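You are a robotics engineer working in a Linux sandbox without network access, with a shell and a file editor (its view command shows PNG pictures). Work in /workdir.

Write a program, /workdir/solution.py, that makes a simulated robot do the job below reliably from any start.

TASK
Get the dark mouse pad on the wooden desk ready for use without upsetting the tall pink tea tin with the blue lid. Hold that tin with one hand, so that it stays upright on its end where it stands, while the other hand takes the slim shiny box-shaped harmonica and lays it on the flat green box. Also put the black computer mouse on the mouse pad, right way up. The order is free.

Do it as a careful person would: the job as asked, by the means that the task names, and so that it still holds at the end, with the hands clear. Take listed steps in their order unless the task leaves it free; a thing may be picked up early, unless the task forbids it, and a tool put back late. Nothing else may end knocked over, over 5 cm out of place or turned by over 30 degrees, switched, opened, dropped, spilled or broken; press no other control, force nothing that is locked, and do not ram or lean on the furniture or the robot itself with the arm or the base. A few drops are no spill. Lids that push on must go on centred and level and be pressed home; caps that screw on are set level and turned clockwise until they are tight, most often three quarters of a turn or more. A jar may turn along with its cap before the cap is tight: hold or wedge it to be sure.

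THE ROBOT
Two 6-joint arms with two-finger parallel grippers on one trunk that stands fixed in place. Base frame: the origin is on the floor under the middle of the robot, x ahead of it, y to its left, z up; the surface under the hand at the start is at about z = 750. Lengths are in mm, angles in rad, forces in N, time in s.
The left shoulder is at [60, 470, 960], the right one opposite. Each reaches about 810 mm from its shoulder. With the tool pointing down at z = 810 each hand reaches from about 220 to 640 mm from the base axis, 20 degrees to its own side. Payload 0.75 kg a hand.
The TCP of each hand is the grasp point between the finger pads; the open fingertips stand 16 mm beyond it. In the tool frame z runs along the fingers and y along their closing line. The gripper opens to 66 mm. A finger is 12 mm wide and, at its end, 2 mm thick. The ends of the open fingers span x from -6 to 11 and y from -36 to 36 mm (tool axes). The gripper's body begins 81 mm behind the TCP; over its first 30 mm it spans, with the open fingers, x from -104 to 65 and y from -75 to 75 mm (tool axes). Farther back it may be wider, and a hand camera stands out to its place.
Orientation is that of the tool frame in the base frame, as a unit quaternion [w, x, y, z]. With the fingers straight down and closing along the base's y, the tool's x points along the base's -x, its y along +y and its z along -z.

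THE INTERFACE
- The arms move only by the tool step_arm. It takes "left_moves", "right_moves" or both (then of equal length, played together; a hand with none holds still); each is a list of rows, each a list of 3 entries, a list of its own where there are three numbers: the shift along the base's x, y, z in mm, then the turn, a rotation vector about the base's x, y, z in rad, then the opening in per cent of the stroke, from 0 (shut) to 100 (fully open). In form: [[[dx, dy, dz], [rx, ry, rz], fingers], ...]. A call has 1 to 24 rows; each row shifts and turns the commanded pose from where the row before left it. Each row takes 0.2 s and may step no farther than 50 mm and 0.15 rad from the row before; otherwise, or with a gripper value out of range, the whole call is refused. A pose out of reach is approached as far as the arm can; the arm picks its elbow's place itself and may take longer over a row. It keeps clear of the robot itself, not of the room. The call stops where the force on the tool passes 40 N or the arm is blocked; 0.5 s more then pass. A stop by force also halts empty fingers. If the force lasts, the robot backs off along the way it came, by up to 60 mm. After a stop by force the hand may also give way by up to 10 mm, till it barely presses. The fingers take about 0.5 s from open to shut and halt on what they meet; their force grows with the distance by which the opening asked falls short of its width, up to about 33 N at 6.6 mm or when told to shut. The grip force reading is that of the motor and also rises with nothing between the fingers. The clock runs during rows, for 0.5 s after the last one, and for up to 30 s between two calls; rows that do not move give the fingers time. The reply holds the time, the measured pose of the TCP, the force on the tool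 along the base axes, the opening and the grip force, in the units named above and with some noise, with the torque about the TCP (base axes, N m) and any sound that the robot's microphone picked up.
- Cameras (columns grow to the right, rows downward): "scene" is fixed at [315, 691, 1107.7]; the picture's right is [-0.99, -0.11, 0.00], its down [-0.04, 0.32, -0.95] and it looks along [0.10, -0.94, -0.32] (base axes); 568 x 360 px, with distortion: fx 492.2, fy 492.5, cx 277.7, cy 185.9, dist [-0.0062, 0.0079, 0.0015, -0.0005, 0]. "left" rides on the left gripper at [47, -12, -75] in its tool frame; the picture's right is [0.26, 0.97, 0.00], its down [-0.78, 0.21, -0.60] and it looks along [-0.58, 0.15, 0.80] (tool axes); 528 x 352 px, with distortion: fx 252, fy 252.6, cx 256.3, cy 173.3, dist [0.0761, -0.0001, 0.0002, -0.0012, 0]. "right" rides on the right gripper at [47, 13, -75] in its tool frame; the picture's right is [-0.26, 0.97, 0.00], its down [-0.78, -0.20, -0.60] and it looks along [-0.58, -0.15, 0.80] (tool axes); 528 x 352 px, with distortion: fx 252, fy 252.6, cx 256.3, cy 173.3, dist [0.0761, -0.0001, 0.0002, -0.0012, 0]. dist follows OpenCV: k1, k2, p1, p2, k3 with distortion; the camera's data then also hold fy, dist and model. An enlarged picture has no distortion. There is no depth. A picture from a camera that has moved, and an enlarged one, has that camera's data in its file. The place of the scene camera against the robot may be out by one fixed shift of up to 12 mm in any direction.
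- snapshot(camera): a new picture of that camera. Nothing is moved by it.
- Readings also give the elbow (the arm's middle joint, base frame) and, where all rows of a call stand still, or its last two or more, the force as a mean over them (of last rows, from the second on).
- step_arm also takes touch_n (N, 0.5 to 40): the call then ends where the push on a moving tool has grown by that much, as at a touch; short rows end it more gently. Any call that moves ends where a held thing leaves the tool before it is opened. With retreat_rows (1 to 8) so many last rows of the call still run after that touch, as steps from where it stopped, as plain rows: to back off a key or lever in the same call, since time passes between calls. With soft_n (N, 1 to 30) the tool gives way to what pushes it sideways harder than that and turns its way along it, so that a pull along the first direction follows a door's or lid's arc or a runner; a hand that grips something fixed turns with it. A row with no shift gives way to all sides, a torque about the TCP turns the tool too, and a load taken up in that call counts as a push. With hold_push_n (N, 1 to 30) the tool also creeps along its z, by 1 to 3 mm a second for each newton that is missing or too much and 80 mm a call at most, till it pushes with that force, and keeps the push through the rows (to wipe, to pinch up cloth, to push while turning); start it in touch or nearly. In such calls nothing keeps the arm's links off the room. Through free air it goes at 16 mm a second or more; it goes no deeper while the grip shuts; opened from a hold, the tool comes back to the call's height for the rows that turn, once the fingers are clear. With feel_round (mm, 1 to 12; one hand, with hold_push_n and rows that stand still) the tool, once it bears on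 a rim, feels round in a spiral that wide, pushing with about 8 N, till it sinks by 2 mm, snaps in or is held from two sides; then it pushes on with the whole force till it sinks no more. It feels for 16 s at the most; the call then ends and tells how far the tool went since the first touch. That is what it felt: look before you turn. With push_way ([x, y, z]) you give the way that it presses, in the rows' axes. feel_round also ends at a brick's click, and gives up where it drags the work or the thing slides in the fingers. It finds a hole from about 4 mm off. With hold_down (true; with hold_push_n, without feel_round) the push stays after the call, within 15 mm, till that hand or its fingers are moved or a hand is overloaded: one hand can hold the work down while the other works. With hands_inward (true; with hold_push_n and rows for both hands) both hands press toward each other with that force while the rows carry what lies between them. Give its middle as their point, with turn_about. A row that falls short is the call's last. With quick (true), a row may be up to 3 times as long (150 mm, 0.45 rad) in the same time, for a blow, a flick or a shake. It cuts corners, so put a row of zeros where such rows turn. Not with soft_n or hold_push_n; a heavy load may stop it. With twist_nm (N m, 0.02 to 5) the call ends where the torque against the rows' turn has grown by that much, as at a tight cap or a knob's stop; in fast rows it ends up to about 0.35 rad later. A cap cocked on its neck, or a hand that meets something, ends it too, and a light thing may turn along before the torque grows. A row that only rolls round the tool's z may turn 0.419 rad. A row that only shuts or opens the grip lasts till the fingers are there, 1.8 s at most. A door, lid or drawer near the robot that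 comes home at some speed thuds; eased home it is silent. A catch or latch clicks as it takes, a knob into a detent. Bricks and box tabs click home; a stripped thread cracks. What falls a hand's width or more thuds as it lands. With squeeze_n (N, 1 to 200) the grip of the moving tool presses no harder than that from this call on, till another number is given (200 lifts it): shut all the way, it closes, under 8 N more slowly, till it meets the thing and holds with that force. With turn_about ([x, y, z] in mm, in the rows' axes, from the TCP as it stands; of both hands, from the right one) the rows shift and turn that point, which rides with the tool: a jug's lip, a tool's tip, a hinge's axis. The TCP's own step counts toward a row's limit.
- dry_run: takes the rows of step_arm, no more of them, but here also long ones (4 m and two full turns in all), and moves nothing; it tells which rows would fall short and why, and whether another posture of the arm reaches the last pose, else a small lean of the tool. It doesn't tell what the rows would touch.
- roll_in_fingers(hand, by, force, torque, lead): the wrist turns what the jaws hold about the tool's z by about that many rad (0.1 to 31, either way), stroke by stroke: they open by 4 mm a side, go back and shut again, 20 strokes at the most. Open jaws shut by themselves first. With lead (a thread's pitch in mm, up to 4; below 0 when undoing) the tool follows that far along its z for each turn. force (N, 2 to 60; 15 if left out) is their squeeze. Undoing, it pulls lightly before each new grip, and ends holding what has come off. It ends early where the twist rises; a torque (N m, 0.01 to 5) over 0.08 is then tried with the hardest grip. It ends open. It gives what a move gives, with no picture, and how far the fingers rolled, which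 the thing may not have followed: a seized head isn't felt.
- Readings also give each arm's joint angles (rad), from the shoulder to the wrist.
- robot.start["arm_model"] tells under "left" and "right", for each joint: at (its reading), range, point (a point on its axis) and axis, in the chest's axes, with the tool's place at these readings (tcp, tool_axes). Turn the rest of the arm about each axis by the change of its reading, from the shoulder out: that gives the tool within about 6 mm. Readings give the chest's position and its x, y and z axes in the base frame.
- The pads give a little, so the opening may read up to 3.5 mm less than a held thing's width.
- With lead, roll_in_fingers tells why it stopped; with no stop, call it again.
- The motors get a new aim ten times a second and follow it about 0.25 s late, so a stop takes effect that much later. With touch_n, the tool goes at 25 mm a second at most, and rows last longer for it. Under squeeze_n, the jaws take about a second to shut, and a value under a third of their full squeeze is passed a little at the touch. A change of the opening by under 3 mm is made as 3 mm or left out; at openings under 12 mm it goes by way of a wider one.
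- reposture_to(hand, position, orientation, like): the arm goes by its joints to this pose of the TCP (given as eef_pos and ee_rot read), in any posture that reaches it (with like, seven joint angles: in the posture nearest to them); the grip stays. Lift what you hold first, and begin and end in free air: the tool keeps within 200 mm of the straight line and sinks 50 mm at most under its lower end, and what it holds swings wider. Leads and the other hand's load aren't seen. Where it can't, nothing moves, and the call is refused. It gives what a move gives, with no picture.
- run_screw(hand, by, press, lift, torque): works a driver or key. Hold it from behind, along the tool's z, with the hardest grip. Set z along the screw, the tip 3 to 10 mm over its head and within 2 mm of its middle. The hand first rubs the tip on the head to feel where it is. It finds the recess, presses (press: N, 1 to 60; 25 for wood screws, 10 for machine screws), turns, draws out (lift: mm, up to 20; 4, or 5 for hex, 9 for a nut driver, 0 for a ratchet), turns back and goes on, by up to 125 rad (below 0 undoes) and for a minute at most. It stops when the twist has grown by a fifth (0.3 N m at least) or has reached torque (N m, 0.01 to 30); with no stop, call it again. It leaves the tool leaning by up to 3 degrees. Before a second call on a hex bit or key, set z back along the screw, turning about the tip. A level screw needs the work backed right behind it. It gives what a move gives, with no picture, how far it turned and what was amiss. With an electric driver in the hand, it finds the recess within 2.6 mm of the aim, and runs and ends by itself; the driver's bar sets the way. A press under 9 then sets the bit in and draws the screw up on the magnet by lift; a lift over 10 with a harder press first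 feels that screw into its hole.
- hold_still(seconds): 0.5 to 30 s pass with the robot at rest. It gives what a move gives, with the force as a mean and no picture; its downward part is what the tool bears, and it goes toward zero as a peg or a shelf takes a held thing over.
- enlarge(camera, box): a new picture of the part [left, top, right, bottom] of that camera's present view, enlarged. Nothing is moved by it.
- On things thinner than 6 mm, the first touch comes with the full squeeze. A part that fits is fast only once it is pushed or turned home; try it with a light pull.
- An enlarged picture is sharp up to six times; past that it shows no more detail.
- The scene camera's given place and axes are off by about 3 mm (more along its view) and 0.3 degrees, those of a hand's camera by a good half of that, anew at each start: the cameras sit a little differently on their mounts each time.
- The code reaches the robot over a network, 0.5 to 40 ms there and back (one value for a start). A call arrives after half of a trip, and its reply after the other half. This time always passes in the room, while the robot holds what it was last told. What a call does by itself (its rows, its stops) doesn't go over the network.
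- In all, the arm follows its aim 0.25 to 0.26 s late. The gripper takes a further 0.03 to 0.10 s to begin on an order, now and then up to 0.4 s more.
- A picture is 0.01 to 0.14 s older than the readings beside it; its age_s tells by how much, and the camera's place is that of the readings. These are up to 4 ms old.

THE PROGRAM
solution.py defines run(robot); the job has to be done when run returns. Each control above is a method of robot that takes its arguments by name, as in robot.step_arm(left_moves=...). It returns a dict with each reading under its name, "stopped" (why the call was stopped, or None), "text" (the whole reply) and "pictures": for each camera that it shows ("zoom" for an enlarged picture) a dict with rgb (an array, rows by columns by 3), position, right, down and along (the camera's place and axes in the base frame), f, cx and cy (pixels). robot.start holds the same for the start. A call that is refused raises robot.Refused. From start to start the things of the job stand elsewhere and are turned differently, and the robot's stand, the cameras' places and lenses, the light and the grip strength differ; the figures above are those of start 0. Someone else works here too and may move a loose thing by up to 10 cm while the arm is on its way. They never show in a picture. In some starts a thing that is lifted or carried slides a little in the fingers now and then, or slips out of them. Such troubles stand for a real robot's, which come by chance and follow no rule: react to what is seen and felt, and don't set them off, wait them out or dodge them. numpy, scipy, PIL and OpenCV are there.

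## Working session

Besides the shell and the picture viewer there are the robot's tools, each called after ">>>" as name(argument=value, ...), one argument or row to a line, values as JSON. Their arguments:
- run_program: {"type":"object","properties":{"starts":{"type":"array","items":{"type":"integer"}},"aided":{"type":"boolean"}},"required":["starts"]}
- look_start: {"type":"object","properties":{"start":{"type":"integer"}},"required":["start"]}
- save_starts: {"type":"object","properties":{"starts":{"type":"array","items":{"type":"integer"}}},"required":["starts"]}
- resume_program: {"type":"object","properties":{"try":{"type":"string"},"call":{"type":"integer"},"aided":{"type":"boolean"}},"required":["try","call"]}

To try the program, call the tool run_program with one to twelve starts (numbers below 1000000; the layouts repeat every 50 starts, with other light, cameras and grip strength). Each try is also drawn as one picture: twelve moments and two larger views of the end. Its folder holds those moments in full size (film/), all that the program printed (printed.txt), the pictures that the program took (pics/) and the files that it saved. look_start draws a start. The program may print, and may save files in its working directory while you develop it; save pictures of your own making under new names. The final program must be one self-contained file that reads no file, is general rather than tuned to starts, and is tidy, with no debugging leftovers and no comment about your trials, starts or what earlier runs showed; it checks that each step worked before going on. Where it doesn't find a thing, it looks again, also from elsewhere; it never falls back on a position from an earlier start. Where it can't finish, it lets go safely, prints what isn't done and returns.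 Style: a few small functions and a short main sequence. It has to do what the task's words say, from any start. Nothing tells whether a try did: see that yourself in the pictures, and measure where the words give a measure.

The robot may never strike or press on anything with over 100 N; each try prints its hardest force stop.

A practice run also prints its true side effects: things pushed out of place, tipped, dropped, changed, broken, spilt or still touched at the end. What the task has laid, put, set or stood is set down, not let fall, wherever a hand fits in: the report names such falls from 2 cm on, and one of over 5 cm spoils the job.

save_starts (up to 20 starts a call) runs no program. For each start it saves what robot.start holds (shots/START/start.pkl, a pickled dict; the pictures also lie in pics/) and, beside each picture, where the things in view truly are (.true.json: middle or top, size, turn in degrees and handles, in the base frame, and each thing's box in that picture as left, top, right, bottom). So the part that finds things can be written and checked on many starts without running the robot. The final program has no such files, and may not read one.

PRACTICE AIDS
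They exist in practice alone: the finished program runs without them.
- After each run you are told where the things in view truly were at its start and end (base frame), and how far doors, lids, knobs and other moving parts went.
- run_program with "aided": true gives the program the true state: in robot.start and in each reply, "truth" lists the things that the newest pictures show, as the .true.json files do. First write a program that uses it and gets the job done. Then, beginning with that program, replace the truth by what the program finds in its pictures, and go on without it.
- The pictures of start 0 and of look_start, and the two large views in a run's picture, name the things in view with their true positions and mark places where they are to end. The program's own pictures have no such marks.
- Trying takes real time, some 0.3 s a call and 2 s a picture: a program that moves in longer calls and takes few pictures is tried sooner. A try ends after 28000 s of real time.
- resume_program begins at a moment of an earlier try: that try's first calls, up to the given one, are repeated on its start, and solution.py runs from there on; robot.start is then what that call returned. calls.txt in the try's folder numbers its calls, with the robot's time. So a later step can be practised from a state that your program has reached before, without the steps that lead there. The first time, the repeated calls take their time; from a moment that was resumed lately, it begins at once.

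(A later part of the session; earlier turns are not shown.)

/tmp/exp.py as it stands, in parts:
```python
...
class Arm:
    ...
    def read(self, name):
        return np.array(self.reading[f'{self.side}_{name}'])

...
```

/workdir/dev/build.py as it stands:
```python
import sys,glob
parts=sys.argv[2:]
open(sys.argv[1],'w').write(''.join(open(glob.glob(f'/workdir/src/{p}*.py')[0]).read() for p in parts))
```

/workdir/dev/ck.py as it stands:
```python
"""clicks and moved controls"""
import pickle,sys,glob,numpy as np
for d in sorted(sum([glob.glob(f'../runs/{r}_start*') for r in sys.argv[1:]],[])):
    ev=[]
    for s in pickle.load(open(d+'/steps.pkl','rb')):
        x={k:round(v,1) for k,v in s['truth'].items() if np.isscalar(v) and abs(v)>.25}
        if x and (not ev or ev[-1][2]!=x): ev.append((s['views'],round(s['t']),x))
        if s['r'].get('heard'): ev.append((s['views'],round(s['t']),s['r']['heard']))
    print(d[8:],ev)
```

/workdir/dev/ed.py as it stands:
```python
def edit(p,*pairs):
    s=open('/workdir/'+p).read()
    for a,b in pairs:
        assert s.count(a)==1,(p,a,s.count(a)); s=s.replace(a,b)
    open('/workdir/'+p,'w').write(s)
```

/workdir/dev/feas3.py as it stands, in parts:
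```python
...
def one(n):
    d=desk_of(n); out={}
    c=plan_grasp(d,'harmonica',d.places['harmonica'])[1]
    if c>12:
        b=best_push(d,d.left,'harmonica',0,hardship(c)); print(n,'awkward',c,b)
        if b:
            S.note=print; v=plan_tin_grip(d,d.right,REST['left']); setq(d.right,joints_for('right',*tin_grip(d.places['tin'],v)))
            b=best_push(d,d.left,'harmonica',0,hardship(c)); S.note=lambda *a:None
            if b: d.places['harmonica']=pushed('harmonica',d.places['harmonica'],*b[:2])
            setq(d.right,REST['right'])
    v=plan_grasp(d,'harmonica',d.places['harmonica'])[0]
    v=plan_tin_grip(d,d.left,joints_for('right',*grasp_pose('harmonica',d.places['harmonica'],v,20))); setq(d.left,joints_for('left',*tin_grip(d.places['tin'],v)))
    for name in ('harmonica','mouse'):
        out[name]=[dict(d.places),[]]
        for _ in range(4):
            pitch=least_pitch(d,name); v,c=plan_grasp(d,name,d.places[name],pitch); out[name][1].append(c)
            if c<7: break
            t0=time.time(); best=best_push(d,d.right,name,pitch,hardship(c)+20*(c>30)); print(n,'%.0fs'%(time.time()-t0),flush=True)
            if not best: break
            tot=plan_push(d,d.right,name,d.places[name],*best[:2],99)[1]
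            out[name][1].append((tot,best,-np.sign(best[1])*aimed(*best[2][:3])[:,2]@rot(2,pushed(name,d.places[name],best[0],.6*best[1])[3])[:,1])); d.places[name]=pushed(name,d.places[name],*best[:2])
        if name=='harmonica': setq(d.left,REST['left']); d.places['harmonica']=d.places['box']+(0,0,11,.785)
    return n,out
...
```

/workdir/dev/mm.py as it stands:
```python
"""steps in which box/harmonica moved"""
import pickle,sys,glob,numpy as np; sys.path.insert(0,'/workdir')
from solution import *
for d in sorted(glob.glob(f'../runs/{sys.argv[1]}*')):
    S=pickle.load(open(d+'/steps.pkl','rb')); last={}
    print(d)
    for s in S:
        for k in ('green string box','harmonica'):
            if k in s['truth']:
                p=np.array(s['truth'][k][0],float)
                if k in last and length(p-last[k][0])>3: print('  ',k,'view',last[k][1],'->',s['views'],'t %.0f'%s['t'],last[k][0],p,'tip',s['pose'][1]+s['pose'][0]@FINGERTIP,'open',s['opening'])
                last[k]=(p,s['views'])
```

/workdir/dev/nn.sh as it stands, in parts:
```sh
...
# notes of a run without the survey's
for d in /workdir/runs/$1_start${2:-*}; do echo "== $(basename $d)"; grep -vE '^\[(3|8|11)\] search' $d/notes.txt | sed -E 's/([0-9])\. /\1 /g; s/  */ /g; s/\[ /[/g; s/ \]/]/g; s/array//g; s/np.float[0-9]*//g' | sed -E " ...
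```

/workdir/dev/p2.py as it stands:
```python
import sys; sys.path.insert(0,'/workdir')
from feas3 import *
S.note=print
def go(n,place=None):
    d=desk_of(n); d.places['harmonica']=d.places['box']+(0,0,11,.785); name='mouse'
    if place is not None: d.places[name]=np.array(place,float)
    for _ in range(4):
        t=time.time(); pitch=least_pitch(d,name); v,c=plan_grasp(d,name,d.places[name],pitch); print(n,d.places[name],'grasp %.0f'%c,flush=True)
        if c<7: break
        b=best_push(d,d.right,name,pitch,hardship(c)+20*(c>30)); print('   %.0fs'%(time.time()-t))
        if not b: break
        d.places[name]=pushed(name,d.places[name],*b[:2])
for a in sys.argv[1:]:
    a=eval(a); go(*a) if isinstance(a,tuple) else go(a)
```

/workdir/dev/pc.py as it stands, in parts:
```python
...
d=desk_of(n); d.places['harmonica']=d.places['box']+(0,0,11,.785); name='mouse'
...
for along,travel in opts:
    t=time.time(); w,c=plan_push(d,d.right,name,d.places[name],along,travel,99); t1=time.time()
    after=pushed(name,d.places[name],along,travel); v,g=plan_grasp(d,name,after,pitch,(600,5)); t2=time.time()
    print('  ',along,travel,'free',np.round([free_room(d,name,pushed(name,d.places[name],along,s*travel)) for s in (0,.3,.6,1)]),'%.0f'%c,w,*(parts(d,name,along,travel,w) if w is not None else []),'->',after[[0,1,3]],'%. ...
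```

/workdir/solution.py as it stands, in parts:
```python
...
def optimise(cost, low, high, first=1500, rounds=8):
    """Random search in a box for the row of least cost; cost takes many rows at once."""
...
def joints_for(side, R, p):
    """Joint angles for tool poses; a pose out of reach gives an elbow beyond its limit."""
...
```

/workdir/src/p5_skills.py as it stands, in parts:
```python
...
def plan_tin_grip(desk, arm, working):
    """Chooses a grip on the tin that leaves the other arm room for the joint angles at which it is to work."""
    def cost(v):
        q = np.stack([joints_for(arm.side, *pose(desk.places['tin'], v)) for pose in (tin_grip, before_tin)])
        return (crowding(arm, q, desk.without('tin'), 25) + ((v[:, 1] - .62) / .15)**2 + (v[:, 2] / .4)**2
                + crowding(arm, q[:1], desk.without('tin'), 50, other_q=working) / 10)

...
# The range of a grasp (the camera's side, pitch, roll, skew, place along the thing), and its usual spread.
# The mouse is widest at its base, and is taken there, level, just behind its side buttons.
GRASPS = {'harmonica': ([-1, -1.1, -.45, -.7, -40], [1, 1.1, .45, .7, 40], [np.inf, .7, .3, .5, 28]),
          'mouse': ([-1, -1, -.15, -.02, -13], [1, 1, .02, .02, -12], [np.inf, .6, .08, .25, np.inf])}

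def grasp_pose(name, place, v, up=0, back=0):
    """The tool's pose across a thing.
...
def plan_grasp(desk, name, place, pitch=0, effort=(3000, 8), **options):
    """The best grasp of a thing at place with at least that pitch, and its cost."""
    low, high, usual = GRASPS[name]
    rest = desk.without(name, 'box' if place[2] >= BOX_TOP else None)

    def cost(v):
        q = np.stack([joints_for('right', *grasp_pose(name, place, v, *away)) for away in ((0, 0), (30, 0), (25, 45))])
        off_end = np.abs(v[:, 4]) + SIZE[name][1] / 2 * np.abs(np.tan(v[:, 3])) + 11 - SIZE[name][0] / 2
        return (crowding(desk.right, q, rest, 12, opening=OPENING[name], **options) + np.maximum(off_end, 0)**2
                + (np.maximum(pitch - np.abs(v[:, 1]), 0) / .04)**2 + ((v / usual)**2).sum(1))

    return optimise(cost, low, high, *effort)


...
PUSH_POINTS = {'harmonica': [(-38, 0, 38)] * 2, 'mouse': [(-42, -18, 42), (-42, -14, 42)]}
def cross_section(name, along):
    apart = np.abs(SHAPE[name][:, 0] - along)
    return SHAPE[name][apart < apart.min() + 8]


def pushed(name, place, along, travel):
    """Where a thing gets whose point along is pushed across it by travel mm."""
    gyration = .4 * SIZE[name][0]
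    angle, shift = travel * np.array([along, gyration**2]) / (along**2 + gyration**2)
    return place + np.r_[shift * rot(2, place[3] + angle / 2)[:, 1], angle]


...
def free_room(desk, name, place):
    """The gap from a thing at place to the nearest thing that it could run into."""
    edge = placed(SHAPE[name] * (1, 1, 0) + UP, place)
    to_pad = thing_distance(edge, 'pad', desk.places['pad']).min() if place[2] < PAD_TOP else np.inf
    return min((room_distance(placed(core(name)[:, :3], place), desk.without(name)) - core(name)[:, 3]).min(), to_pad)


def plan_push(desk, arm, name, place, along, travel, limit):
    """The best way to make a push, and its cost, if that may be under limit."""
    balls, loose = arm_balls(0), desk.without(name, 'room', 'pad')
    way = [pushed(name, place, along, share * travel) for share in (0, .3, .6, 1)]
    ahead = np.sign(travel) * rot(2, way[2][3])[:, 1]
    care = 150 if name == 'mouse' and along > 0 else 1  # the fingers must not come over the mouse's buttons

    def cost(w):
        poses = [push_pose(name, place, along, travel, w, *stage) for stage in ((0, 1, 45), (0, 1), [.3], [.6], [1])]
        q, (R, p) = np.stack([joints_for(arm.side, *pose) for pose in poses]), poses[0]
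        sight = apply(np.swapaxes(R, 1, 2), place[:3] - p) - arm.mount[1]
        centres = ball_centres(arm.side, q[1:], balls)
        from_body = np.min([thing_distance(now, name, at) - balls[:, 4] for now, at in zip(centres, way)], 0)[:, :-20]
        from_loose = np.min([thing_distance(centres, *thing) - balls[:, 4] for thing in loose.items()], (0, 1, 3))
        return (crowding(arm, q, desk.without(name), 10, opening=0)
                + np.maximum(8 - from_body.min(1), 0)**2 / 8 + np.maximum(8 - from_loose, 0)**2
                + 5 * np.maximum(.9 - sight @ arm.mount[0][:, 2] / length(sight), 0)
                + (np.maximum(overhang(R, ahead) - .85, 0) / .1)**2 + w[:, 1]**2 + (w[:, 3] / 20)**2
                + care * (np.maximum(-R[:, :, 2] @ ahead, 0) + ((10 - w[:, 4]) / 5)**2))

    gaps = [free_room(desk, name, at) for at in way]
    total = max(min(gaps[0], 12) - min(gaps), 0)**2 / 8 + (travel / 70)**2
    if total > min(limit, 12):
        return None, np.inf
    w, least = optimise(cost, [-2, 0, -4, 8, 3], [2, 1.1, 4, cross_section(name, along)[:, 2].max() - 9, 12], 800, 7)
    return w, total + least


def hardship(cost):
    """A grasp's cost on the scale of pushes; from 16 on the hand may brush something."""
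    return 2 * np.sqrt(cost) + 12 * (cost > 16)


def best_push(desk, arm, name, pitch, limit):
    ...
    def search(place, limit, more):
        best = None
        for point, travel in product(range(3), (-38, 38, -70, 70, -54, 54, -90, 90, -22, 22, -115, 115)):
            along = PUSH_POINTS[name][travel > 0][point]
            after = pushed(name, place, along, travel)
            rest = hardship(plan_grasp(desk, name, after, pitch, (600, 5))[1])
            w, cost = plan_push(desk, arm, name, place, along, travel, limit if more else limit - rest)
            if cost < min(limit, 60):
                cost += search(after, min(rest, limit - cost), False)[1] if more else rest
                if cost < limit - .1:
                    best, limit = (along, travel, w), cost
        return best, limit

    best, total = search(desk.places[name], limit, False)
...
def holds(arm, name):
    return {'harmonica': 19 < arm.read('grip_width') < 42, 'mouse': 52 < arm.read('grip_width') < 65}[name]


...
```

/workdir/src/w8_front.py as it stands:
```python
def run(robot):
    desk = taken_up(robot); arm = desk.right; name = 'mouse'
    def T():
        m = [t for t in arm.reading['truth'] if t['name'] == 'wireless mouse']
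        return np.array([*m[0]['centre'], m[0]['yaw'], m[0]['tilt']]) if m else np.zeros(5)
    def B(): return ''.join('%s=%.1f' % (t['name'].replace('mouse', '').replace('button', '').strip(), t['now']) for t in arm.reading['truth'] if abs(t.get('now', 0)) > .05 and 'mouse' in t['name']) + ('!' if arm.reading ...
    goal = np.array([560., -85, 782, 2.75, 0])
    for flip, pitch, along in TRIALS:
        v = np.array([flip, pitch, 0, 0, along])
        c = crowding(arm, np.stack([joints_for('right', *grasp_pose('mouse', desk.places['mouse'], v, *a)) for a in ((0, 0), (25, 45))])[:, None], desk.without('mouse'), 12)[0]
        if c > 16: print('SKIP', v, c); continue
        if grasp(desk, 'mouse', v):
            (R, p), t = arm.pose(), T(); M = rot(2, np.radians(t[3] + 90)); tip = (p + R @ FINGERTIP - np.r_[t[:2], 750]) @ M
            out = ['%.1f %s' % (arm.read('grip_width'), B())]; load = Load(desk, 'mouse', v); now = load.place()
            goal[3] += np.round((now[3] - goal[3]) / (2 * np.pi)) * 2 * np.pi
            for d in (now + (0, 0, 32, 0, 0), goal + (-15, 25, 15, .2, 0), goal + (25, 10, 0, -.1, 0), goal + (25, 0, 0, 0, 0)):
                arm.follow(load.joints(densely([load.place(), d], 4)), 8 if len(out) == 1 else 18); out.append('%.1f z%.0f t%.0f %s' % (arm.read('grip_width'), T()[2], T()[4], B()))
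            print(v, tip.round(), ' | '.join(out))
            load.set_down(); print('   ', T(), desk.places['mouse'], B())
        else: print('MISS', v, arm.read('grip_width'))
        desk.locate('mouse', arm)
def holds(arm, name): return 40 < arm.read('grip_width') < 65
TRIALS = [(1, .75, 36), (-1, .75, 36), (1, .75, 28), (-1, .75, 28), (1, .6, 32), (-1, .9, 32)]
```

>>> resume_program(
  try="037_start46",
  call=144,
  aided=true,
)

```text
start 46: the program ran to its end; ended at 576 s after 51 calls; force stops 0; side effects: none; picture: runs/040_start46/film.png
truly, at the start (base frame, mm): tea tin middle [588.0, 194.0, 809.0], turned 172.0 degrees; harmonica middle [477.0, 23.0, 763.0], turned 97.0 degrees; green string box middle [402.0, -116.0, 755.0], turned -31.0 degrees; wireless mouse middle [608.0, -111.0, 769.0], turned 3.0 degrees; mouse pad top [555.0, 141.0, 753.0], turned -90.0 degrees; mobile phone middle [386.0, 780.0, 754.0], turned -78.0 degrees; computer glass door middle [542.0, -207.0, 958.0], turned to 0.0 degrees (shut 0.0, open 42.0); orange usb stick middle [374.0, 855.0, 754.0], turned -71.0 degrees; toy robot middle [413.0, -231.0, 820.0], turned -140.0 degrees; boom upper arm middle [518.0, 530.0, 965.0], turned to 0.0 degrees (shut -12.0, open 45.0); boom upper link middle [533.0, 546.0, 945.0], turned to 0.0 degrees (shut -12.0, open 45.0); string winder head middle [495.0, 814.0, 757.0], turned to 0.0 degrees (shut 0.0, open 360.0); furry clip microphone middle [567.0, 580.0, 1009.0], turned -90.0 degrees; upper case fan middle [455.0, -410.0, 986.0], turned to 0.0 degrees (shut 0.0, open 360.0); guitar tuner middle [430.0, 920.0, 758.0], turned -98.0 degrees; green string box flap middle [402.0, -117.0, 761.0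], turned to -0.0 degrees (shut 0.0, open 150.0)
truly, at the end (base frame, mm): tea tin middle [596.0, 193.0, 809.0], turned 171.0 degrees; harmonica middle [402.0, -119.0, 772.0], turned -76.0 degrees; green string box middle [402.0, -116.0, 755.0], turned -31.0 degrees; wireless mouse middle [590.0, -78.0, 769.0], turned 68.0 degrees; mouse pad top [558.0, 140.0, 753.0], turned -90.0 degrees; computer glass door middle [542.0, -207.0, 958.0], turned to 0.0 degrees (shut 0.0, open 42.0); main mouse button middle [556.0, -82.0, 774.0], slid to -0.0 (shut 0.0, open 1.0); scroll wheel middle [560.0, -66.0, 772.0], turned to 0.0 degrees (shut 0.0, open 360.0); second mouse button middle [567.0, -52.0, 773.0], slid to -0.0 (shut 0.0, open 1.0); mouse forward button middle [565.0, -100.0, 769.0], slid to -0.0 (shut 0.0, open 1.0); mouse back button middle [580.0, -106.0, 769.0], slid to -0.0 (shut 0.0, open 1.0); green string box flap middle [402.0, -117.0, 761.0], turned to -0.0 degrees (shut 0.0, open 150.0); toy robot middle [413.0, -231.0, 820.0], turned -140.0 degrees; foam windscreen middle [344.0, 342.0, 981.0], turned 136.0 degrees; microphone middle [337.0, 337.0, 949.0], turned to -0.0 degrees (shut -25.0, open 25.0); green water bottle middle [761.0, -87.0, 887.0], turned -91.0 degrees
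truly, parts that move: computer glass door turns from 0 (shut) to 42 (open) degrees: 0 at the start, 0 to 0 on the way, 0 at the end; boom upper arm turns from -12 (shut) to 45 (open) degrees: 0 at the start, 0 to 0 on the way, 0 at the end; boom upper link turns from -12 (shut) to 45 (open) degrees: 0 at the start, 0 to 0 on the way, 0 at the end; string winder head turns from 0 (shut) to 360 (open) degrees: 0 at the start, 0 to 0 on the way, 0 at the end; upper case fan turns from 0 (shut) to 360 (open) degrees: 0 at the start, 0 to 0 on the way, 0 at the end; green string box flap turns from 0 (shut) to 150 (open) degrees: -0 at the start, -0 to -0 on the way, -0 at the end; control key slides from 0 (shut) to 4 (open) mm: -0 at the start, -0 to -0 on the way, -0 at the end; boom elbow turns from -35 (shut) to 15 (open) degrees: -0 at the start, -0 to -0 on the way, -0 at the end
[ 1.    0.75  0.    0.   36.  ] [32.  5.  5.] 51.0  | 50.7 z796 t5  | 50.7 z815 t4  | 50.7 z796 t4  | 50.7 z796 t5 
    [590. -78. 769.  70.   0.] [587.61 -83.36 750.     2.74] 
[-1.    0.75  0.    0.   36.  ] [27.  4.  5.] 52.4  | 52.0 z782 t14  | 51.7 z797 t33  | 51.7 z786 t18  | 51.3 z787 t19 
    [590. -78. 769.  68.   0.] [589.4  -82.98 750.     2.74] 
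SKIP [ 1.    0.75  0.    0.   28.  ] 83.4006059289617
SKIP [-1.    0.75  0.    0.   28.  ] 84.68780409821511
SKIP [ 1.   0.6  0.   0.  32. ] 206.00808957746688
SKIP [-1.   0.9  0.   0.  32. ] 117.31197685648604
```

```bash
cd /workdir; grep -h "closed" runs/0[23]*/notes.txt | awk '$3>40{print int($3)}' | sort -n | uniq -c | tr '\n' ';'; python - <<'E'
s=open('/workdir/src/w8_front.py').read()
s=s.replace("goal + (25, 10, 0, -.1, 0), goal + (25, 0, 0, 0, 0))","goal + (20, 10, 0, -.1, 0), goal + (10, -5, 0, 0, 0))")
s=s[:s.index('TRIALS = ')]+"TRIALS = [(-1, .75, 36), (1, .8, 36), (-1, .8, 36), (1, .65, 36), (-1, .65, 36), (1, .8, 30), (-1, .8, 30), (1, .95, 36), (-1, .95, 36), (1, .75, 33)]\n"
s=s.replace("if c > 16","if c > 25")
open('/workdir/src/w8_front.py','w').write(s)
E
python dev/mkexp.py 037_start46 27 src/w8_front.py
```

```text
      2 55;      2 56;     11 59;     19 60;     74 61;
```

>>> resume_program(
  try="037_start46",
  call=144,
  aided=true,
)

```text
start 46: the program ran to its end; ended at 510 s after 25 calls; force stops 1, the hardest at 40 N; side effects: none; picture: runs/041_start46/film.png
truly, at the start (base frame, mm): tea tin middle [588.0, 194.0, 809.0], turned 172.0 degrees; harmonica middle [477.0, 23.0, 763.0], turned 97.0 degrees; green string box middle [402.0, -116.0, 755.0], turned -31.0 degrees; wireless mouse middle [608.0, -111.0, 769.0], turned 3.0 degrees; mouse pad top [555.0, 141.0, 753.0], turned -90.0 degrees; mobile phone middle [386.0, 780.0, 754.0], turned -78.0 degrees; computer glass door middle [542.0, -207.0, 958.0], turned to 0.0 degrees (shut 0.0, open 42.0); orange usb stick middle [374.0, 855.0, 754.0], turned -71.0 degrees; toy robot middle [413.0, -231.0, 820.0], turned -140.0 degrees; boom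 upper arm middle [518.0, 530.0, 965.0], turned to 0.0 degrees (shut -12.0, open 45.0); boom upper link middle [533.0, 546.0, 945.0], turned to 0.0 degrees (shut -12.0, open 45.0); string winder head middle [495.0, 814.0, 757.0], turned to 0.0 degrees (shut 0.0, open 360.0); furry clip microphone middle [567.0, 580.0, 1009.0], turned -90.0 degrees; upper case fan middle [455.0, -410.0, 986.0], turned to 0.0 degrees (shut 0.0, open 360.0); guitar tuner middle [430.0, 920.0, 758.0], turned -98.0 degrees; green string box flap middle [402.0, -117.0, 761.0], turned to -0.0 degrees (shut 0.0, open 150.0)
truly, at the end (base frame, mm): tea tin middle [596.0, 194.0, 809.0], turned 170.0 degrees; harmonica middle [402.0, -119.0, 772.0], turned -76.0 degrees; green string box middle [402.0, -116.0, 755.0], turned -31.0 degrees; wireless mouse middle [574.0, -67.0, 769.0], turned 64.0 degrees; mouse pad top [558.0, 144.0, 753.0], turned -90.0 degrees; computer glass door middle [542.0, -207.0, 958.0], turned to 0.0 degrees (shut 0.0, open 42.0); main mouse button middle [540.0, -68.0, 774.0], slid to -0.0 (shut 0.0, open 1.0); scroll wheel middle [545.0, -53.0, 772.0], turned to 0.0 degrees (shut 0.0, open 360.0); second mouse button middle [554.0, -39.0, 773.0], slid to -0.0 (shut 0.0, open 1.0); mouse forward button middle [548.0, -87.0, 769.0], slid to -0.0 (shut 0.0, open 1.0); mouse back button middle [562.0, -94.0, 769.0], slid to -0.0 (shut 0.0, open 1.0); green string box flap middle [402.0, -117.0, 761.0], turned to -0.0 degrees (shut 0.0, open 150.0); toy robot middle [413.0, -231.0, 820.0], turned -140.0 degrees; foam windscreen middle [344.0, 342.0, 981.0], turned 136.0 degrees; microphone middle [337.0, 337.0, 949.0], turned to -0.0 degrees (shut -25.0, open 25.0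); green water bottle middle [761.0, -87.0, 887.0], turned -91.0 degrees
truly, parts that move: computer glass door turns from 0 (shut) to 42 (open) degrees: 0 at the start, 0 to 0 on the way, 0 at the end; boom upper arm turns from -12 (shut) to 45 (open) degrees: 0 at the start, 0 to 0 on the way, 0 at the end; boom upper link turns from -12 (shut) to 45 (open) degrees: 0 at the start, 0 to 0 on the way, 0 at the end; string winder head turns from 0 (shut) to 360 (open) degrees: 0 at the start, 0 to 0 on the way, 0 at the end; upper case fan turns from 0 (shut) to 360 (open) degrees: 0 at the start, 0 to 0 on the way, 0 at the end; green string box flap turns from 0 (shut) to 150 (open) degrees: -0 at the start, -0 to -0 on the way, -0 at the end; main mouse button slides from 0 (shut) to 1 (open) mm: -0 at the start, -0 to -0 on the way, -0 at the end; scroll wheel turns from 0 (shut) to 360 (open) degrees: 0 at the start, 0 to 0 on the way, 0 at the end
[-1.    0.75  0.    0.   36.  ] [29.  5.  8.] 51.0  | 51.0 z797 t1  | 51.0 z819 t1  | 51.0 z798 t1  | 51.0 z803 t1 
    [574. -67. 769.  64.   0.] [575.58 -75.18 750.     2.67] 
SKIP [ 1.   0.8  0.   0.  36. ] 576.6280292855236
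SKIP [-1.   0.8  0.   0.  36. ] 530.9982823600704
SKIP [ 1.    0.65  0.    0.   36.  ] 1048.7619777745938
SKIP [-1.    0.65  0.    0.   36.  ] 815.0951569463473
SKIP [ 1.   0.8  0.   0.  30. ] 705.9279827648539
SKIP [-1.   0.8  0.   0.  30. ] 640.9991044207761
SKIP [ 1.    0.95  0.    0.   36.  ] 548.6081247382514
SKIP [-1.    0.95  0.    0.   36.  ] 643.5408005063433
SKIP [ 1.    0.75  0.    0.   33.  ] 738.7422031611106
```

```bash
cd /workdir; python - <<'E'
import sys; sys.path.insert(0,'dev')
from ed import edit
edit('src/p5_skills.py',
("""# The mouse is widest at its base, and is taken there, level, just behind its side buttons.
""","""# The mouse is widest at its base, and is taken there, level: just behind its side buttons, or else ahead of them.
"""),
("""([-1, -1, -.15, -.02, -13], [1, 1, .02, .02, -12], [np.inf, .6, .08, .25, np.inf])}""",
 """([-1, -1, -.15, -.02, -12.5], [1, 1, .02, .02, 35], [np.inf, .6, .08, .25, 13])}"""),
("""    def cost(v):
        q = np.stack([joints_for('right', *grasp_pose(name, place, v, *away))""",
"""    def allowed(v):
        return np.c_[v[:, :4], np.where(v[:, 4] < 15, low[4], high[4])] if name == 'mouse' else v

    def cost(v):
        q = np.stack([joints_for('right', *grasp_pose(name, place, v, *away))"""),
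("""    return optimise(cost, low, high, *effort)
""","""    best, least = optimise(lambda v: cost(allowed(v)), low, high, *effort)
    return allowed(best[None])[0], least
"""),
("'mouse': 52 < arm","'mouse': 47 < arm"),
("""    gaps = [free_room(desk, name, at) for at in way]
    total = max(min(gaps[0], 12) - min(gaps), 0)**2 / 8 + (travel / 70)**2
    if total > min(limit, 12):
        return None, np.inf
    w, least = optimise(cost, [-2, 0, -4, 8, 3], [2, 1.1, 4, cross_section(name, along)[:, 2].max() - 9, 12], 800, 7)
    return w, total + least
""","""    return optimise(cost, [-2, 0, -4, 8, 3], [2, 1.1, 4, cross_section(name, along)[:, 2].max() - 9, 12], 800, 7)
"""),
("""def plan_push(desk, arm, name, place, along, travel, limit):
    \"\"\"The best way to make a push, and its cost, if that may be under limit.\"\"\"
""","""def open_pushes(desk, name, place):
    \"\"\"The pushes that run a thing at place into nothing, each with a cost for its length and its narrowness.\"\"\"
    for point, travel in product(range(3), (-38, 38, -70, 70, -54, 54, -90, 90, -22, 22, -110, 110)):
        along = PUSH_POINTS[name][travel > 0][point]
        gaps = [free_room(desk, name, pushed(name, place, along, share * travel)) for share in (0, .3, .6, 1)]
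        cost = max(min(gaps[0], 12) - min(gaps), 0)**2 / 8 + (travel / 70)**2
        if cost < 12:
            yield along, travel, cost


def plan_push(desk, arm, name, place, along, travel):
    \"\"\"The best way for the hand to make a push, and its cost.\"\"\"
"""),
("""        for point, travel in product(range(3), (-38, 38, -70, 70, -54, 54, -90, 90, -22, 22, -115, 115)):
            along = PUSH_POINTS[name][travel > 0][point]
            after = pushed(name, place, along, travel)
            rest = hardship(plan_grasp(desk, name, after, pitch, (600, 5))[1])
            w, cost = plan_push(desk, arm, name, place, along, travel, limit if more else limit - rest)
            if cost < min(limit, 60):
                cost += search(after, min(rest, limit - cost), False)[1] if more else rest
                if cost < limit - .1:
                    best, limit = (along, travel, w), cost
        return best, limit
""","""        for along, travel, cost in open_pushes(desk, name, place):
            after = pushed(name, place, along, travel)
            rest = hardship(plan_grasp(desk, name, after, pitch, (600, 5))[1])
            if more or cost + rest < limit:
                w, effort = plan_push(desk, arm, name, place, along, travel)
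                if more and cost + effort < min(limit, 60):
                    rest = min(rest, search(after, min(rest, limit), False)[1] + 2)
                if effort < 60 and cost + effort + rest < limit:
                    best, limit = (along, travel, w), cost + effort + rest
        return best, limit
"""))
edit('dev/feas3.py',("plan_push(d,d.right,name,d.places[name],*best[:2],99)","plan_push(d,d.right,name,d.places[name],*best[:2])"))
edit('dev/pc.py',("along,travel,99)","along,travel)"))
E
python dev/build.py solution.py p1 p2 p3 p4 p5 x0; cd dev; export OMP_NUM_THREADS=1 OPENBLAS_NUM_THREADS=1; time timeout 575 python p2.py 48 46
```

```text
48 [ 596.   -124.    750.      1.75] grasp 888
shove (-14, 54, array([-0.38,  0.8 , -0.26, 28.72,  4.4 ])) 52.947948735463285
   177s
48 [ 546.44 -124.8   750.      1.43] grasp 367
shove (-42, -110, array([-0.44,  0.82,  2.19, 21.  ,  9.94])) 19.083755457242678
   14s
48 [601.52 -98.74 750.     2.6 ] grasp 14
shove None 7.59601428479592
   17s
46 [ 608.   -111.    750.      1.62] grasp 947
shove (-14, 38, array([-0.25,  1.  , -0.16, 29.  ,  5.12])) 52.970449850950345
   203s
46 [ 573.18 -108.94  750.      1.4 ] grasp 515
shove (-42, 110, array([-0.64,  0.83, -0.73, 20.92,  4.57])) 17.899378375929867
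   20s
46 [528.8  -67.2  750.     0.23] grasp 6
real	7m11.710s
user	6m34.195s
sys	0m37.376s
```

```bash
cd /workdir; python - <<'E'
import sys; sys.path.insert(0,'dev')
from ed import edit
edit('src/p5_skills.py',
("""                if more and cost + effort < min(limit, 60):
                    rest = min(rest, search(after, min(rest, limit), False)[1] + 2)
                if effort < 60 and cost + effort + rest < limit:
                    best, limit = (along, travel, w), cost + effort + rest
""","""                cost += effort if effort < 60 else np.inf
                if more and cost < limit:
                    rest = min(rest, search(after, min(rest, limit - cost), False)[1] + 2)
                if cost + rest < limit:
                    best, limit = (along, travel, w), cost + rest
"""))
E
python dev/build.py solution.py p1 p2 p3 p4 p5 x0; cd dev; export OMP_NUM_THREADS=1 OPENBLAS_NUM_THREADS=1; timeout 250 python fake.py 4 0| tail -3
```

```text
 4  26s rows 876 views 21 [7, 84, 52] | ti 0.0 gr 0.7 ca 0.3 gr 1.9 ca 1.4 | har 2 mouse [-41. -73.] 
 0  27s rows 1186 views 23 [10, 24, 1] | ti 0.9 gr 4.1 ca 14.7 gr 5.5 ca 3.2 | har 3 mouse [ -31. -120.] 
```

>>> run_program(
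  starts=[48,98,46,96],
  aided=true,
)

```text
start 48: the program ran to its end; ended at 603 s after 206 calls; force stops 3, the hardest at 40 N; side effects: none; picture: runs/042_start48/film.png
truly, at the start (base frame, mm): tea tin middle [485.0, 201.0, 809.0], turned -36.0 degrees; harmonica middle [507.0, 25.0, 763.0], turned -103.0 degrees; green string box middle [444.0, -114.0, 755.0], turned -23.0 degrees; wireless mouse middle [596.0, -124.0, 769.0], turned 10.0 degrees; mouse pad top [555.0, 141.0, 753.0], turned -90.0 degrees; foam windscreen middle [344.0, 342.0, 981.0], turned 136.0 degrees; microphone middle [337.0, 337.0, 949.0], turned to -0.0 degrees (shut -25.0, open 25.0); microphone mute button middle [307.0, 325.0, 925.0], slid to -0.0 (shut 0.0, open 2.0); toy robot middle [414.0, -229.0, 820.0], turned -140.0 degrees; computer glass door middle [543.0, -206.0, 958.0], turned to 0.0 degrees (shut 0.0, open 42.0); microphone plug middle [319.0, 323.0, 866.0], turned -90.0 degrees; lid middle [485.0, 201.0, 860.0], turned -36.0 degrees; green string box flap middle [444.0, -115.0, 761.0], turned to -0.0 degrees (shut 0.0, open 150.0); boom head middle [389.0, 397.0, 903.0], turned to -0.0 degrees (shut -45.0, open 12.0); mouse forward button middle [565.0, -114.0, 769.0], slid to -0.0 (shut 0.0, open 1.0); mouse back button middle [567.0, -130.0, 769.0], slid to -0.0 (shut 0.0, open 1.0)
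truly, at the end (base frame, mm): tea tin middle [484.0, 198.0, 809.0], turned -35.0 degrees; harmonica middle [448.0, -115.0, 772.0], turned 115.0 degrees; green string box middle [448.0, -112.0, 755.0], turned -23.0 degrees; wireless mouse middle [536.0, 91.0, 772.0], turned -55.0 degrees; mouse pad top [557.0, 143.0, 753.0], turned -88.0 degrees; foam windscreen middle [344.0, 342.0, 981.0], turned 136.0 degrees; microphone middle [337.0, 337.0, 949.0], turned to -0.0 degrees (shut -25.0, open 25.0); boom head middle [389.0, 397.0, 903.0], turned to -0.0 degrees (shut -45.0, open 12.0); microphone cable middle [345.0, 346.0, 868.0]; microphone plug middle [319.0, 323.0, 866.0], turned -90.0 degrees; boom upper arm middle [518.0, 530.0, 965.0], turned to 0.0 degrees (shut -12.0, open 45.0); upper case fan middle [455.0, -410.0, 986.0], turned to 0.1 degrees (shut 0.0, open 360.0); boom upper link middle [533.0, 546.0, 945.0], turned to 0.0 degrees (shut -12.0, open 45.0); toy robot middle [413.0, -231.0, 820.0], turned -140.0 degrees; lower case fan middle [455.0, -410.0, 864.0], turned to 0.1 degrees (shut 0.0, open 360.0); computer glass door middle [542.0, -207.0, 958.0], turned to 0.0 degrees (shut 0.0, open 42.0)
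truly, parts that move: microphone turns from -25 (shut) to 25 (open) degrees: -0 at the start, -0 to -0 on the way, -0 at the end; microphone mute button slides from 0 (shut) to 2 (open) mm: -0 at the start, -0 to -0 on the way, -0 at the end; computer glass door turns from 0 (shut) to 42 (open) degrees: 0 at the start, 0 to 0 on the way, 0 at the end; green string box flap turns from 0 (shut) to 150 (open) degrees: -0 at the start, -0 to -0 on the way, -0 at the end; boom head turns from -45 (shut) to 12 (open) degrees: -0 at the start, -0 to -0 on the way, -0 at the end; mouse forward button slides from 0 (shut) to 1 (open) mm: -0 at the start, -0 to -0 on the way, -0 at the end; mouse back button slides from 0 (shut) to 1 (open) mm: -0 at the start, -0 to -0 on the way, -0 at the end; forward arrow key slides from 0 (shut) to 4 (open) mm: -0 at the start, -0 to -0 on the way, -0 at the end

start 98: the program ran to its end; ended at 605 s after 197 calls; force stops 1, the hardest at 40 N; side effects: none; picture: runs/042_start98/film.png
truly, at the start (base frame, mm): tea tin middle [485.0, 201.0, 809.0], turned -36.0 degrees; harmonica middle [507.0, 25.0, 763.0], turned -103.0 degrees; green string box middle [444.0, -114.0, 755.0], turned -23.0 degrees; wireless mouse middle [596.0, -124.0, 769.0], turned 10.0 degrees; mouse pad top [555.0, 141.0, 753.0], turned -90.0 degrees; foam windscreen middle [344.0, 342.0, 981.0], turned 136.0 degrees; microphone middle [337.0, 337.0, 949.0], turned to -0.0 degrees (shut -25.0, open 25.0); microphone mute button middle [307.0, 325.0, 925.0], slid to -0.0 (shut 0.0, open 2.0); computer glass door middle [542.0, -207.0, 958.0], turned to 0.0 degrees (shut 0.0, open 42.0); toy robot middle [413.0, -231.0, 820.0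], turned -140.0 degrees; green string box flap middle [444.0, -115.0, 761.0], turned to -0.0 degrees (shut 0.0, open 150.0); microphone plug middle [319.0, 323.0, 866.0], turned -90.0 degrees; lid middle [485.0, 201.0, 860.0], turned -36.0 degrees; mouse forward button middle [565.0, -114.0, 769.0], slid to -0.0 (shut 0.0, open 1.0); mouse back button middle [567.0, -130.0, 769.0], slid to -0.0 (shut 0.0, open 1.0); main mouse button middle [575.0, -96.0, 774.0], slid to -0.0 (shut 0.0, open 1.0)
truly, at the end (base frame, mm): tea tin middle [483.0, 197.0, 809.0], turned -36.0 degrees; harmonica middle [444.0, -115.0, 772.0], turned 113.0 degrees; green string box middle [444.0, -114.0, 755.0], turned -23.0 degrees; wireless mouse middle [530.0, 88.0, 772.0], turned -52.0 degrees; mouse pad top [555.0, 139.0, 753.0], turned -90.0 degrees; foam windscreen middle [344.0, 342.0, 981.0], turned 136.0 degrees; microphone middle [337.0, 337.0, 949.0], turned to -0.0 degrees (shut -25.0, open 25.0); boom head middle [389.0, 397.0, 903.0], turned to -0.0 degrees (shut -45.0, open 12.0); computer power button middle [417.0, -440.0, 1134.0], slid to -0.0 (shut 0.0, open 2.0); microphone cable middle [345.0, 346.0, 868.0]; microphone plug middle [319.0, 323.0, 866.0], turned -90.0 degrees; boom upper arm middle [518.0, 530.0, 965.0], turned to 0.0 degrees (shut -12.0, open 45.0); upper case fan middle [455.0, -410.0, 986.0], turned to 0.0 degrees (shut 0.0, open 360.0); boom upper link middle [533.0, 546.0, 945.0], turned to 0.0 degrees (shut -12.0, open 45.0); furry clip microphone middle [567.0, 580.0, 1009.0], turned -90.0 degrees; toy robot middle [413.0, -231.0, 820.0], turned -140.0 degrees
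truly, parts that move: microphone turns from -25 (shut) to 25 (open) degrees: -0 at the start, -0 to -0 on the way, -0 at the end; microphone mute button slides from 0 (shut) to 2 (open) mm: -0 at the start, -0 to -0 on the way, -0 at the end; computer glass door turns from 0 (shut) to 42 (open) degrees: 0 at the start, 0 to 0 on the way, -0 at the end; green string box flap turns from 0 (shut) to 150 (open) degrees: -0 at the start, -0 to -0 on the way, -0 at the end; mouse forward button slides from 0 (shut) to 1 (open) mm: -0 at the start, -0 to -0 on the way, -0 at the end; mouse back button slides from 0 (shut) to 1 (open) mm: -0 at the start, -0 to -0 on the way, -0 at the end; main mouse button slides from 0 (shut) to 1 (open) mm: -0 at the start, -0 to -0 on the way, -0 at the end; forward arrow key slides from 0 (shut) to 4 (open) mm: -0 at the start, -0 to -0 on the way, -0 at the end

start 46: the program ran to its end; ended at 621 s after 202 calls; force stops 0; side effects: none; picture: runs/042_start46/film.png
truly, at the start (base frame, mm): tea tin middle [588.0, 194.0, 809.0], turned 172.0 degrees; harmonica middle [477.0, 23.0, 763.0], turned 97.0 degrees; green string box middle [402.0, -116.0, 755.0], turned -31.0 degrees; wireless mouse middle [608.0, -111.0, 769.0], turned 3.0 degrees; mouse pad top [555.0, 141.0, 753.0], turned -90.0 degrees; mobile phone middle [386.0, 780.0, 754.0], turned -78.0 degrees; computer glass door middle [542.0, -207.0, 958.0], turned to 0.0 degrees (shut 0.0, open 42.0); orange usb stick middle [374.0, 855.0, 754.0], turned -71.0 degrees; toy robot middle [413.0, -231.0, 820.0], turned -140.0 degrees; boom upper arm middle [518.0, 530.0, 965.0], turned to 0.0 degrees (shut -12.0, open 45.0); boom upper link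 middle [533.0, 546.0, 945.0], turned to 0.0 degrees (shut -12.0, open 45.0); string winder head middle [495.0, 814.0, 757.0], turned to 0.0 degrees (shut 0.0, open 360.0); furry clip microphone middle [567.0, 580.0, 1009.0], turned -90.0 degrees; upper case fan middle [455.0, -410.0, 986.0], turned to 0.0 degrees (shut 0.0, open 360.0); guitar tuner middle [430.0, 920.0, 758.0], turned -98.0 degrees; green string box flap middle [402.0, -117.0, 761.0], turned to -0.0 degrees (shut 0.0, open 150.0)
truly, at the end (base frame, mm): tea tin middle [599.0, 209.0, 809.0], turned 171.0 degrees; harmonica middle [404.0, -118.0, 772.0], turned -71.0 degrees; green string box middle [402.0, -116.0, 755.0], turned -31.0 degrees; wireless mouse middle [526.0, 81.0, 772.0], turned -57.0 degrees; mouse pad top [560.0, 158.0, 753.0], turned -90.0 degrees; foam windscreen middle [344.0, 342.0, 981.0], turned 136.0 degrees; microphone middle [337.0, 337.0, 949.0], turned to -0.0 degrees (shut -25.0, open 25.0); boom head middle [389.0, 397.0, 903.0], turned to -0.0 degrees (shut -45.0, open 12.0); microphone cable middle [345.0, 346.0, 868.0]; microphone plug middle [319.0, 323.0, 866.0], turned -90.0 degrees; boom upper arm middle [518.0, 530.0, 965.0], turned to 0.0 degrees (shut -12.0, open 45.0); upper case fan middle [455.0, -410.0, 986.0], turned to 0.0 degrees (shut 0.0, open 360.0); boom upper link middle [533.0, 546.0, 945.0], turned to 0.0 degrees (shut -12.0, open 45.0); furry clip microphone middle [567.0, 580.0, 1009.0], turned -90.0 degrees; toy robot middle [413.0, -231.0, 820.0], turned -140.0 degrees; lower case fan middle [455.0, -410.0, 864.0], turned to 0.0 degrees (shut 0.0, open 360.0)
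truly, parts that move: computer glass door turns from 0 (shut) to 42 (open) degrees: 0 at the start, 0 to 0 on the way, -0 at the end; boom upper arm turns from -12 (shut) to 45 (open) degrees: 0 at the start, 0 to 0 on the way, 0 at the end; boom upper link turns from -12 (shut) to 45 (open) degrees: 0 at the start, 0 to 0 on the way, 0 at the end; string winder head turns from 0 (shut) to 360 (open) degrees: 0 at the start, 0 to 0 on the way, 0 at the end; upper case fan turns from 0 (shut) to 360 (open) degrees: 0 at the start, 0 to 0 on the way, 0 at the end; green string box flap turns from 0 (shut) to 150 (open) degrees: -0 at the start, -0 to -0 on the way, -0 at the end; control key slides from 0 (shut) to 4 (open) mm: -0 at the start, -0 to -0 on the way, -0 at the end; boom elbow turns from -35 (shut) to 15 (open) degrees: -0 at the start, -0 to -0 on the way, -0 at the end

start 96: the program ran to its end; ended at 595 s after 203 calls; force stops 0; side effects: none; picture: runs/042_start96/film.png
truly, at the start (base frame, mm): tea tin middle [588.0, 194.0, 809.0], turned 172.0 degrees; harmonica middle [477.0, 23.0, 763.0], turned 97.0 degrees; green string box middle [402.0, -116.0, 755.0], turned -31.0 degrees; wireless mouse middle [608.0, -111.0, 769.0], turned 3.0 degrees; mouse pad top [555.0, 141.0, 753.0], turned -90.0 degrees; foam windscreen middle [344.0, 342.0, 981.0], turned 136.0 degrees; microphone middle [337.0, 337.0, 949.0], turned to -0.0 degrees (shut -25.0, open 25.0); lid middle [588.0, 194.0, 860.0], turned 172.0 degrees; forward arrow key middle [534.0, 317.0, 778.0], slid to -0.0 (shut 0.0, open 4.0); end key middle [553.0, 317.0, 780.0], slid to -0.0 (shut 0.0, open 4.0); down arrow key middle [534.0, 336.0, 778.0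], slid to -0.0 (shut 0.0, open 4.0); up arrow key middle [553.0, 336.0, 780.0], slid to -0.0 (shut 0.0, open 4.0); page down key middle [572.0, 316.0, 782.0], slid to -0.0 (shut 0.0, open 4.0); back arrow key middle [535.0, 356.0, 778.0], slid to -0.0 (shut 0.0, open 4.0); page up key middle [591.0, 316.0, 784.0], slid to -0.0 (shut 0.0, open 4.0); second shift key middle [554.0, 362.0, 780.0], slid to -0.0 (shut 0.0, open 4.0)
truly, at the end (base frame, mm): tea tin middle [601.0, 214.0, 809.0], turned 170.0 degrees; harmonica middle [404.0, -117.0, 772.0], turned -75.0 degrees; green string box middle [402.0, -116.0, 755.0], turned -31.0 degrees; wireless mouse middle [534.0, 86.0, 772.0], turned -63.0 degrees; mouse pad top [563.0, 163.0, 753.0], turned -91.0 degrees; foam windscreen middle [344.0, 342.0, 981.0], turned 136.0 degrees; microphone middle [337.0, 337.0, 949.0], turned to -0.0 degrees (shut -25.0, open 25.0); boom head middle [389.0, 397.0, 903.0], turned to -0.0 degrees (shut -45.0, open 12.0); microphone cable middle [345.0, 346.0, 868.0]; microphone plug middle [319.0, 323.0, 866.0], turned -90.0 degrees; boom upper arm middle [518.0, 530.0, 965.0], turned to 0.0 degrees (shut -12.0, open 45.0); upper case fan middle [455.0, -410.0, 986.0], turned to 0.0 degrees (shut 0.0, open 360.0); boom upper link middle [533.0, 546.0, 945.0], turned to 0.0 degrees (shut -12.0, open 45.0); toy robot middle [413.0, -231.0, 820.0], turned -140.0 degrees; lower case fan middle [455.0, -410.0, 864.0], turned to 0.0 degrees (shut 0.0, open 360.0); computer glass door middle [542.0, -207.0, 958.0], turned to 0.0 degrees (shut 0.0, open 42.0)
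truly, parts that move: microphone turns from -25 (shut) to 25 (open) degrees: -0 at the start, -0 to -0 on the way, -0 at the end; forward arrow key slides from 0 (shut) to 4 (open) mm: -0 at the start, -0 to -0 on the way, -0 at the end; end key slides from 0 (shut) to 4 (open) mm: -0 at the start, -0 to -0 on the way, -0 at the end; down arrow key slides from 0 (shut) to 4 (open) mm: -0 at the start, -0 to -0 on the way, -0 at the end; up arrow key slides from 0 (shut) to 4 (open) mm: -0 at the start, -0 to -0 on the way, -0 at the end; page down key slides from 0 (shut) to 4 (open) mm: -0 at the start, -0 to -0 on the way, -0 at the end; back arrow key slides from 0 (shut) to 4 (open) mm: -0 at the start, -0 to -0 on the way, -0 at the end; page up key slides from 0 (shut) to 4 (open) mm: -0 at the start, -0 to -0 on the way, -0 at the end
```

```bash
cd /workdir/dev; export OMP_NUM_THREADS=1 OPENBLAS_NUM_THREADS=1; python pe.py 042; python ck.py 042; for n in 48 98 46 96; do echo == $n; grep "shove\|grasp mouse\|STOP\|closed [56]" ../runs/042_start$n/notes.txt | cut -c1-230 | sed 's/stopped in row//; s/(right hand): the force on the tool passed its limit//'; done; sed -i "s/for k in ('green string box','harmonica')/for k in sys.argv[2:] or ('green string box','harmonica')/" mm.py; python mm.py 042_start46 "mouse pad";python mm.py 042_start96 "mouse pad"
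```

```text
042_start46 mou  -14   38 lean 0.90 oh  1.09 h 28.1 z 30.1 28.5 cost 47.10 turn -0.12 of -0.22 shift  29 of  35 []
042_start46 mou  -42  110 lean 0.85 oh  1.06 h 21.0 z 21.0 27.3 cost 20.44 turn -0.62 of -1.17 shift  64 of  61 []
042_start46 mou   42  -70 lean 0.55 oh  0.23 h  9.2 z  7.8 11.0 cost  5.35 turn -0.61 of -0.74 shift  47 of  39 []
042_start46 mou  -42   38 lean 0.48 oh  0.82 h 12.0 z 12.7 12.7 cost  4.39 turn -0.31 of -0.40 shift  30 of  21 []
042_start48 mou  -14   54 lean 0.87 oh  1.04 h 27.9 z 27.0 33.5 cost 67.70 turn -0.29 of -0.32 shift  36 of  50 []
042_start48 mou   42  -54 lean 0.57 oh -0.13 h  8.8 z  9.9  8.0 cost 43.32 turn -0.61 of -0.57 shift  28 of  30 []
042_start48 mou  -42   70 lean 0.86 oh  1.01 h 21.0 z 21.4 26.5 cost 13.03 turn -0.48 of -0.74 shift  42 of  39 []
042_start96 mou  -14   38 lean 0.92 oh  1.12 h 28.8 z 29.3 28.0 cost 48.18 turn -0.18 of -0.22 shift  28 of  35 []
042_start96 mou  -42   90 lean 0.84 oh  1.04 h 19.6 z 19.7 26.0 cost 21.48 turn -0.46 of -0.96 shift  49 of  50 []
042_start96 mou  -42   90 lean 0.60 oh  0.85 h 18.8 z 20.5 20.0 cost  6.42 turn -0.88 of -0.96 shift  55 of  50 []
042_start98 mou  -14   54 lean 0.87 oh  1.04 h 29.0 z 28.2 31.3 cost 56.00 turn -0.37 of -0.32 shift  36 of  50 []
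042_start98 mou   42  -70 lean 0.71 oh -0.24 h 10.0 z  8.7 13.1 cost 44.23 turn -0.75 of -0.74 shift  33 of  39 []
042_start98 mou  -42   22 lean 0.79 oh  1.00 h 21.0 z 19.1 24.3 cost 31.35 turn -0.13 of -0.23 shift  12 of  12 []
042_start98 mou  -42   38 lean 0.79 oh  0.99 h 21.0 z 21.5 23.7 cost 12.19 turn -0.27 of -0.40 shift  27 of  21 []
042_start98 mou  -42   38 lean 0.63 oh  0.84 h 12.5 z 11.9 16.3 cost  4.98 turn -0.27 of -0.40 shift  21 of  21 []
042_start46 []
042_start48 []
042_start96 []
042_start98 []
== 48
[16] grasp mouse 0.73 [ 0.87 -0.28 -0.15 -0.02 35.  ] 810.24
[16] shove (-14, 54, array([-0.39,  0.87, -0.15, 27.9 ,  6.03])) 67.70
[21] grasp mouse 0.71 [ -0.95   0.15  -0.15   0.02 -12.5 ] 470.95
[21] shove (42, -54, array([-0.22,  0.57, -2.58,  8.81, 10.02])) 43.32
[23] grasp mouse 0.74 [ 0.53 -0.42 -0.15 -0.02 35.  ] 495.43
[23] shove (-42, 54, array([-0.91,  0.8 , -0.82, 20.13,  3.76])) 37.17
[23] STOP right 414.50  1  at 40 N (the readings are from [ 1.7  2.  -0.2] [ 0.78  1.05  0.79 -0.79  1.43  1.76]
[25] STOP right 423.10  10  at 40 N (the readings are fro [-5.9 -6.6  0.4] [ 0.78  1.06  0.79 -0.81  1.43  1.75]
[25] STOP right 444.20  4  at 40 N (the readings are from [-7.5 -5.7  0.7] [ 0.75  1.13  0.8  -0.81  1.37  1.81]
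[28] grasp mouse 0.66 [ 0.6  -0.48 -0.15 -0.02 35.  ] 381.53
[28] shove (-42, 70, array([-0.58,  0.86, -0.81, 20.98,  4.14])) 13.03
[33] grasp mouse 0.73 [ -0.4   -0.77  -0.11  -0.02 -12.5 ] 4.94
[34] closed 60.8 20.2 -4.14
== 98
[16] grasp mouse 0.73 [ 0.28 -0.29 -0.15 -0.02 35.  ] 834.52
[16] shove (-14, 54, array([-0.39,  0.87, -0.16, 29.  ,  3.25])) 56.00
[21] grasp mouse 0.75 [ 0.99 -0.33 -0.15 -0.02 35.  ] 493.94
[21] shove (42, -70, array([-0.28,  0.71,  3.74,  9.99, 10.  ])) 44.23
[23] grasp mouse 0.66 [ 0.44 -0.47 -0.15 -0.02 35.  ] 393.37
[23] shove (-42, 22, array([-0.95,  0.79, -0.96, 20.99,  5.24])) 31.35
[23] STOP right 405.90  5  at 40 N (the readings are from [ 0.9  0.4 -0.5] [ 0.77  1.08  0.76 -0.76  1.48  1.88]
[25] grasp mouse 0.69 [  0.83  -0.48  -0.15  -0.02 -12.5 ] 228.89
[25] shove (-42, 38, array([-0.83,  0.79, -0.94, 21.  ,  3.83])) 12.19
[28] grasp mouse 0.71 [ -0.75  -0.67  -0.15  -0.02 -12.5 ] 10.22
[28] shove (-42, 38, array([-0.55,  0.63,  2.04, 12.46, 10.43])) 4.98
[30] grasp mouse 0.75 [ -0.11  -0.74  -0.02  -0.02 -12.5 ] 2.57
[31] closed 61.4 22.1 -4.64
== 46
[16] grasp mouse 0.71 [ 0.94 -0.44 -0.15 -0.02 35.  ] 867.83
[16] shove (-14, 38, array([-0.29,  0.9 , -0.17, 28.13,  3.23])) 47.10
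[19] grasp mouse 0.72 [ 1.   -0.3  -0.15 -0.01 35.  ] 544.78
[19] shove (-42, 110, array([-0.59,  0.85, -0.68, 21.  ,  4.37])) 20.44
[24] grasp mouse 0.76 [-0.91 -0.49 -0.15 -0.02 35.  ] 71.43
[24] shove (42, -70, array([ 0.07,  0.55,  3.44,  9.18, 10.  ])) 5.35
[28] grasp mouse 0.75 [-0.23 -0.8  -0.15 -0.02 35.  ] 15.26
[28] shove (-42, 38, array([-0.81,  0.48,  2.  , 11.97, 10.51])) 4.39
[30] grasp mouse 0.73 [ -0.65  -0.73   0.     0.   -12.5 ] 2.40
[31] closed 61.9 26.6 -4.37
== 96
[16] grasp mouse 0.74 [ 0.82 -0.44 -0.15 -0.02 35.  ] 880.77
[16] shove (-14, 38, array([-0.28,  0.92, -0.25, 28.8 ,  3.37])) 48.18
[19] grasp mouse 0.74 [ 0.86 -0.33 -0.15 -0.02 35.  ] 539.37
[19] shove (-42, 90, array([-0.58,  0.84, -0.64, 19.62,  3.  ])) 21.48
[24] grasp mouse 0.75 [ 0.59 -0.5  -0.15 -0.02 35.  ] 115.55
[24] shove (-42, 90, array([-0.23,  0.6 , -4.  , 18.79,  9.02])) 6.42
[26] grasp mouse 0.73 [  0.44  -0.73   0.     0.   -12.5 ] 2.42
[27] closed 60.1 32.9 0.98
[27] STOP right 482.60  1 (right hand): the held thing left the tool; the commanded pose is now the measured  [ 0.5 -0.2  0. ] [ 0.96  0.86  1.27 -0.91  0.71 -1.63]
[33] grasp mouse 0.87 [ -0.77  -0.86  -0.03  -0.02 -12.5 ] 3.34
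[34] closed 59.7 32.7 -2.09
../runs/042_start46
   mouse pad view 21 -> 21 t 348 [557. 140. 753.] [560. 157. 753.] tip [ 525.49 -117.12  777.27] open 0
../runs/042_start96
   mouse pad view 21 -> 21 t 354 [558. 140. 753.] [558. 146. 753.] tip [ 539.15 -131.36  775.96] open 0
   mouse pad view 25 -> 25 t 442 [559. 147. 753.] [563. 163. 751.] tip [493.43 -75.33 769.97] open 0
```

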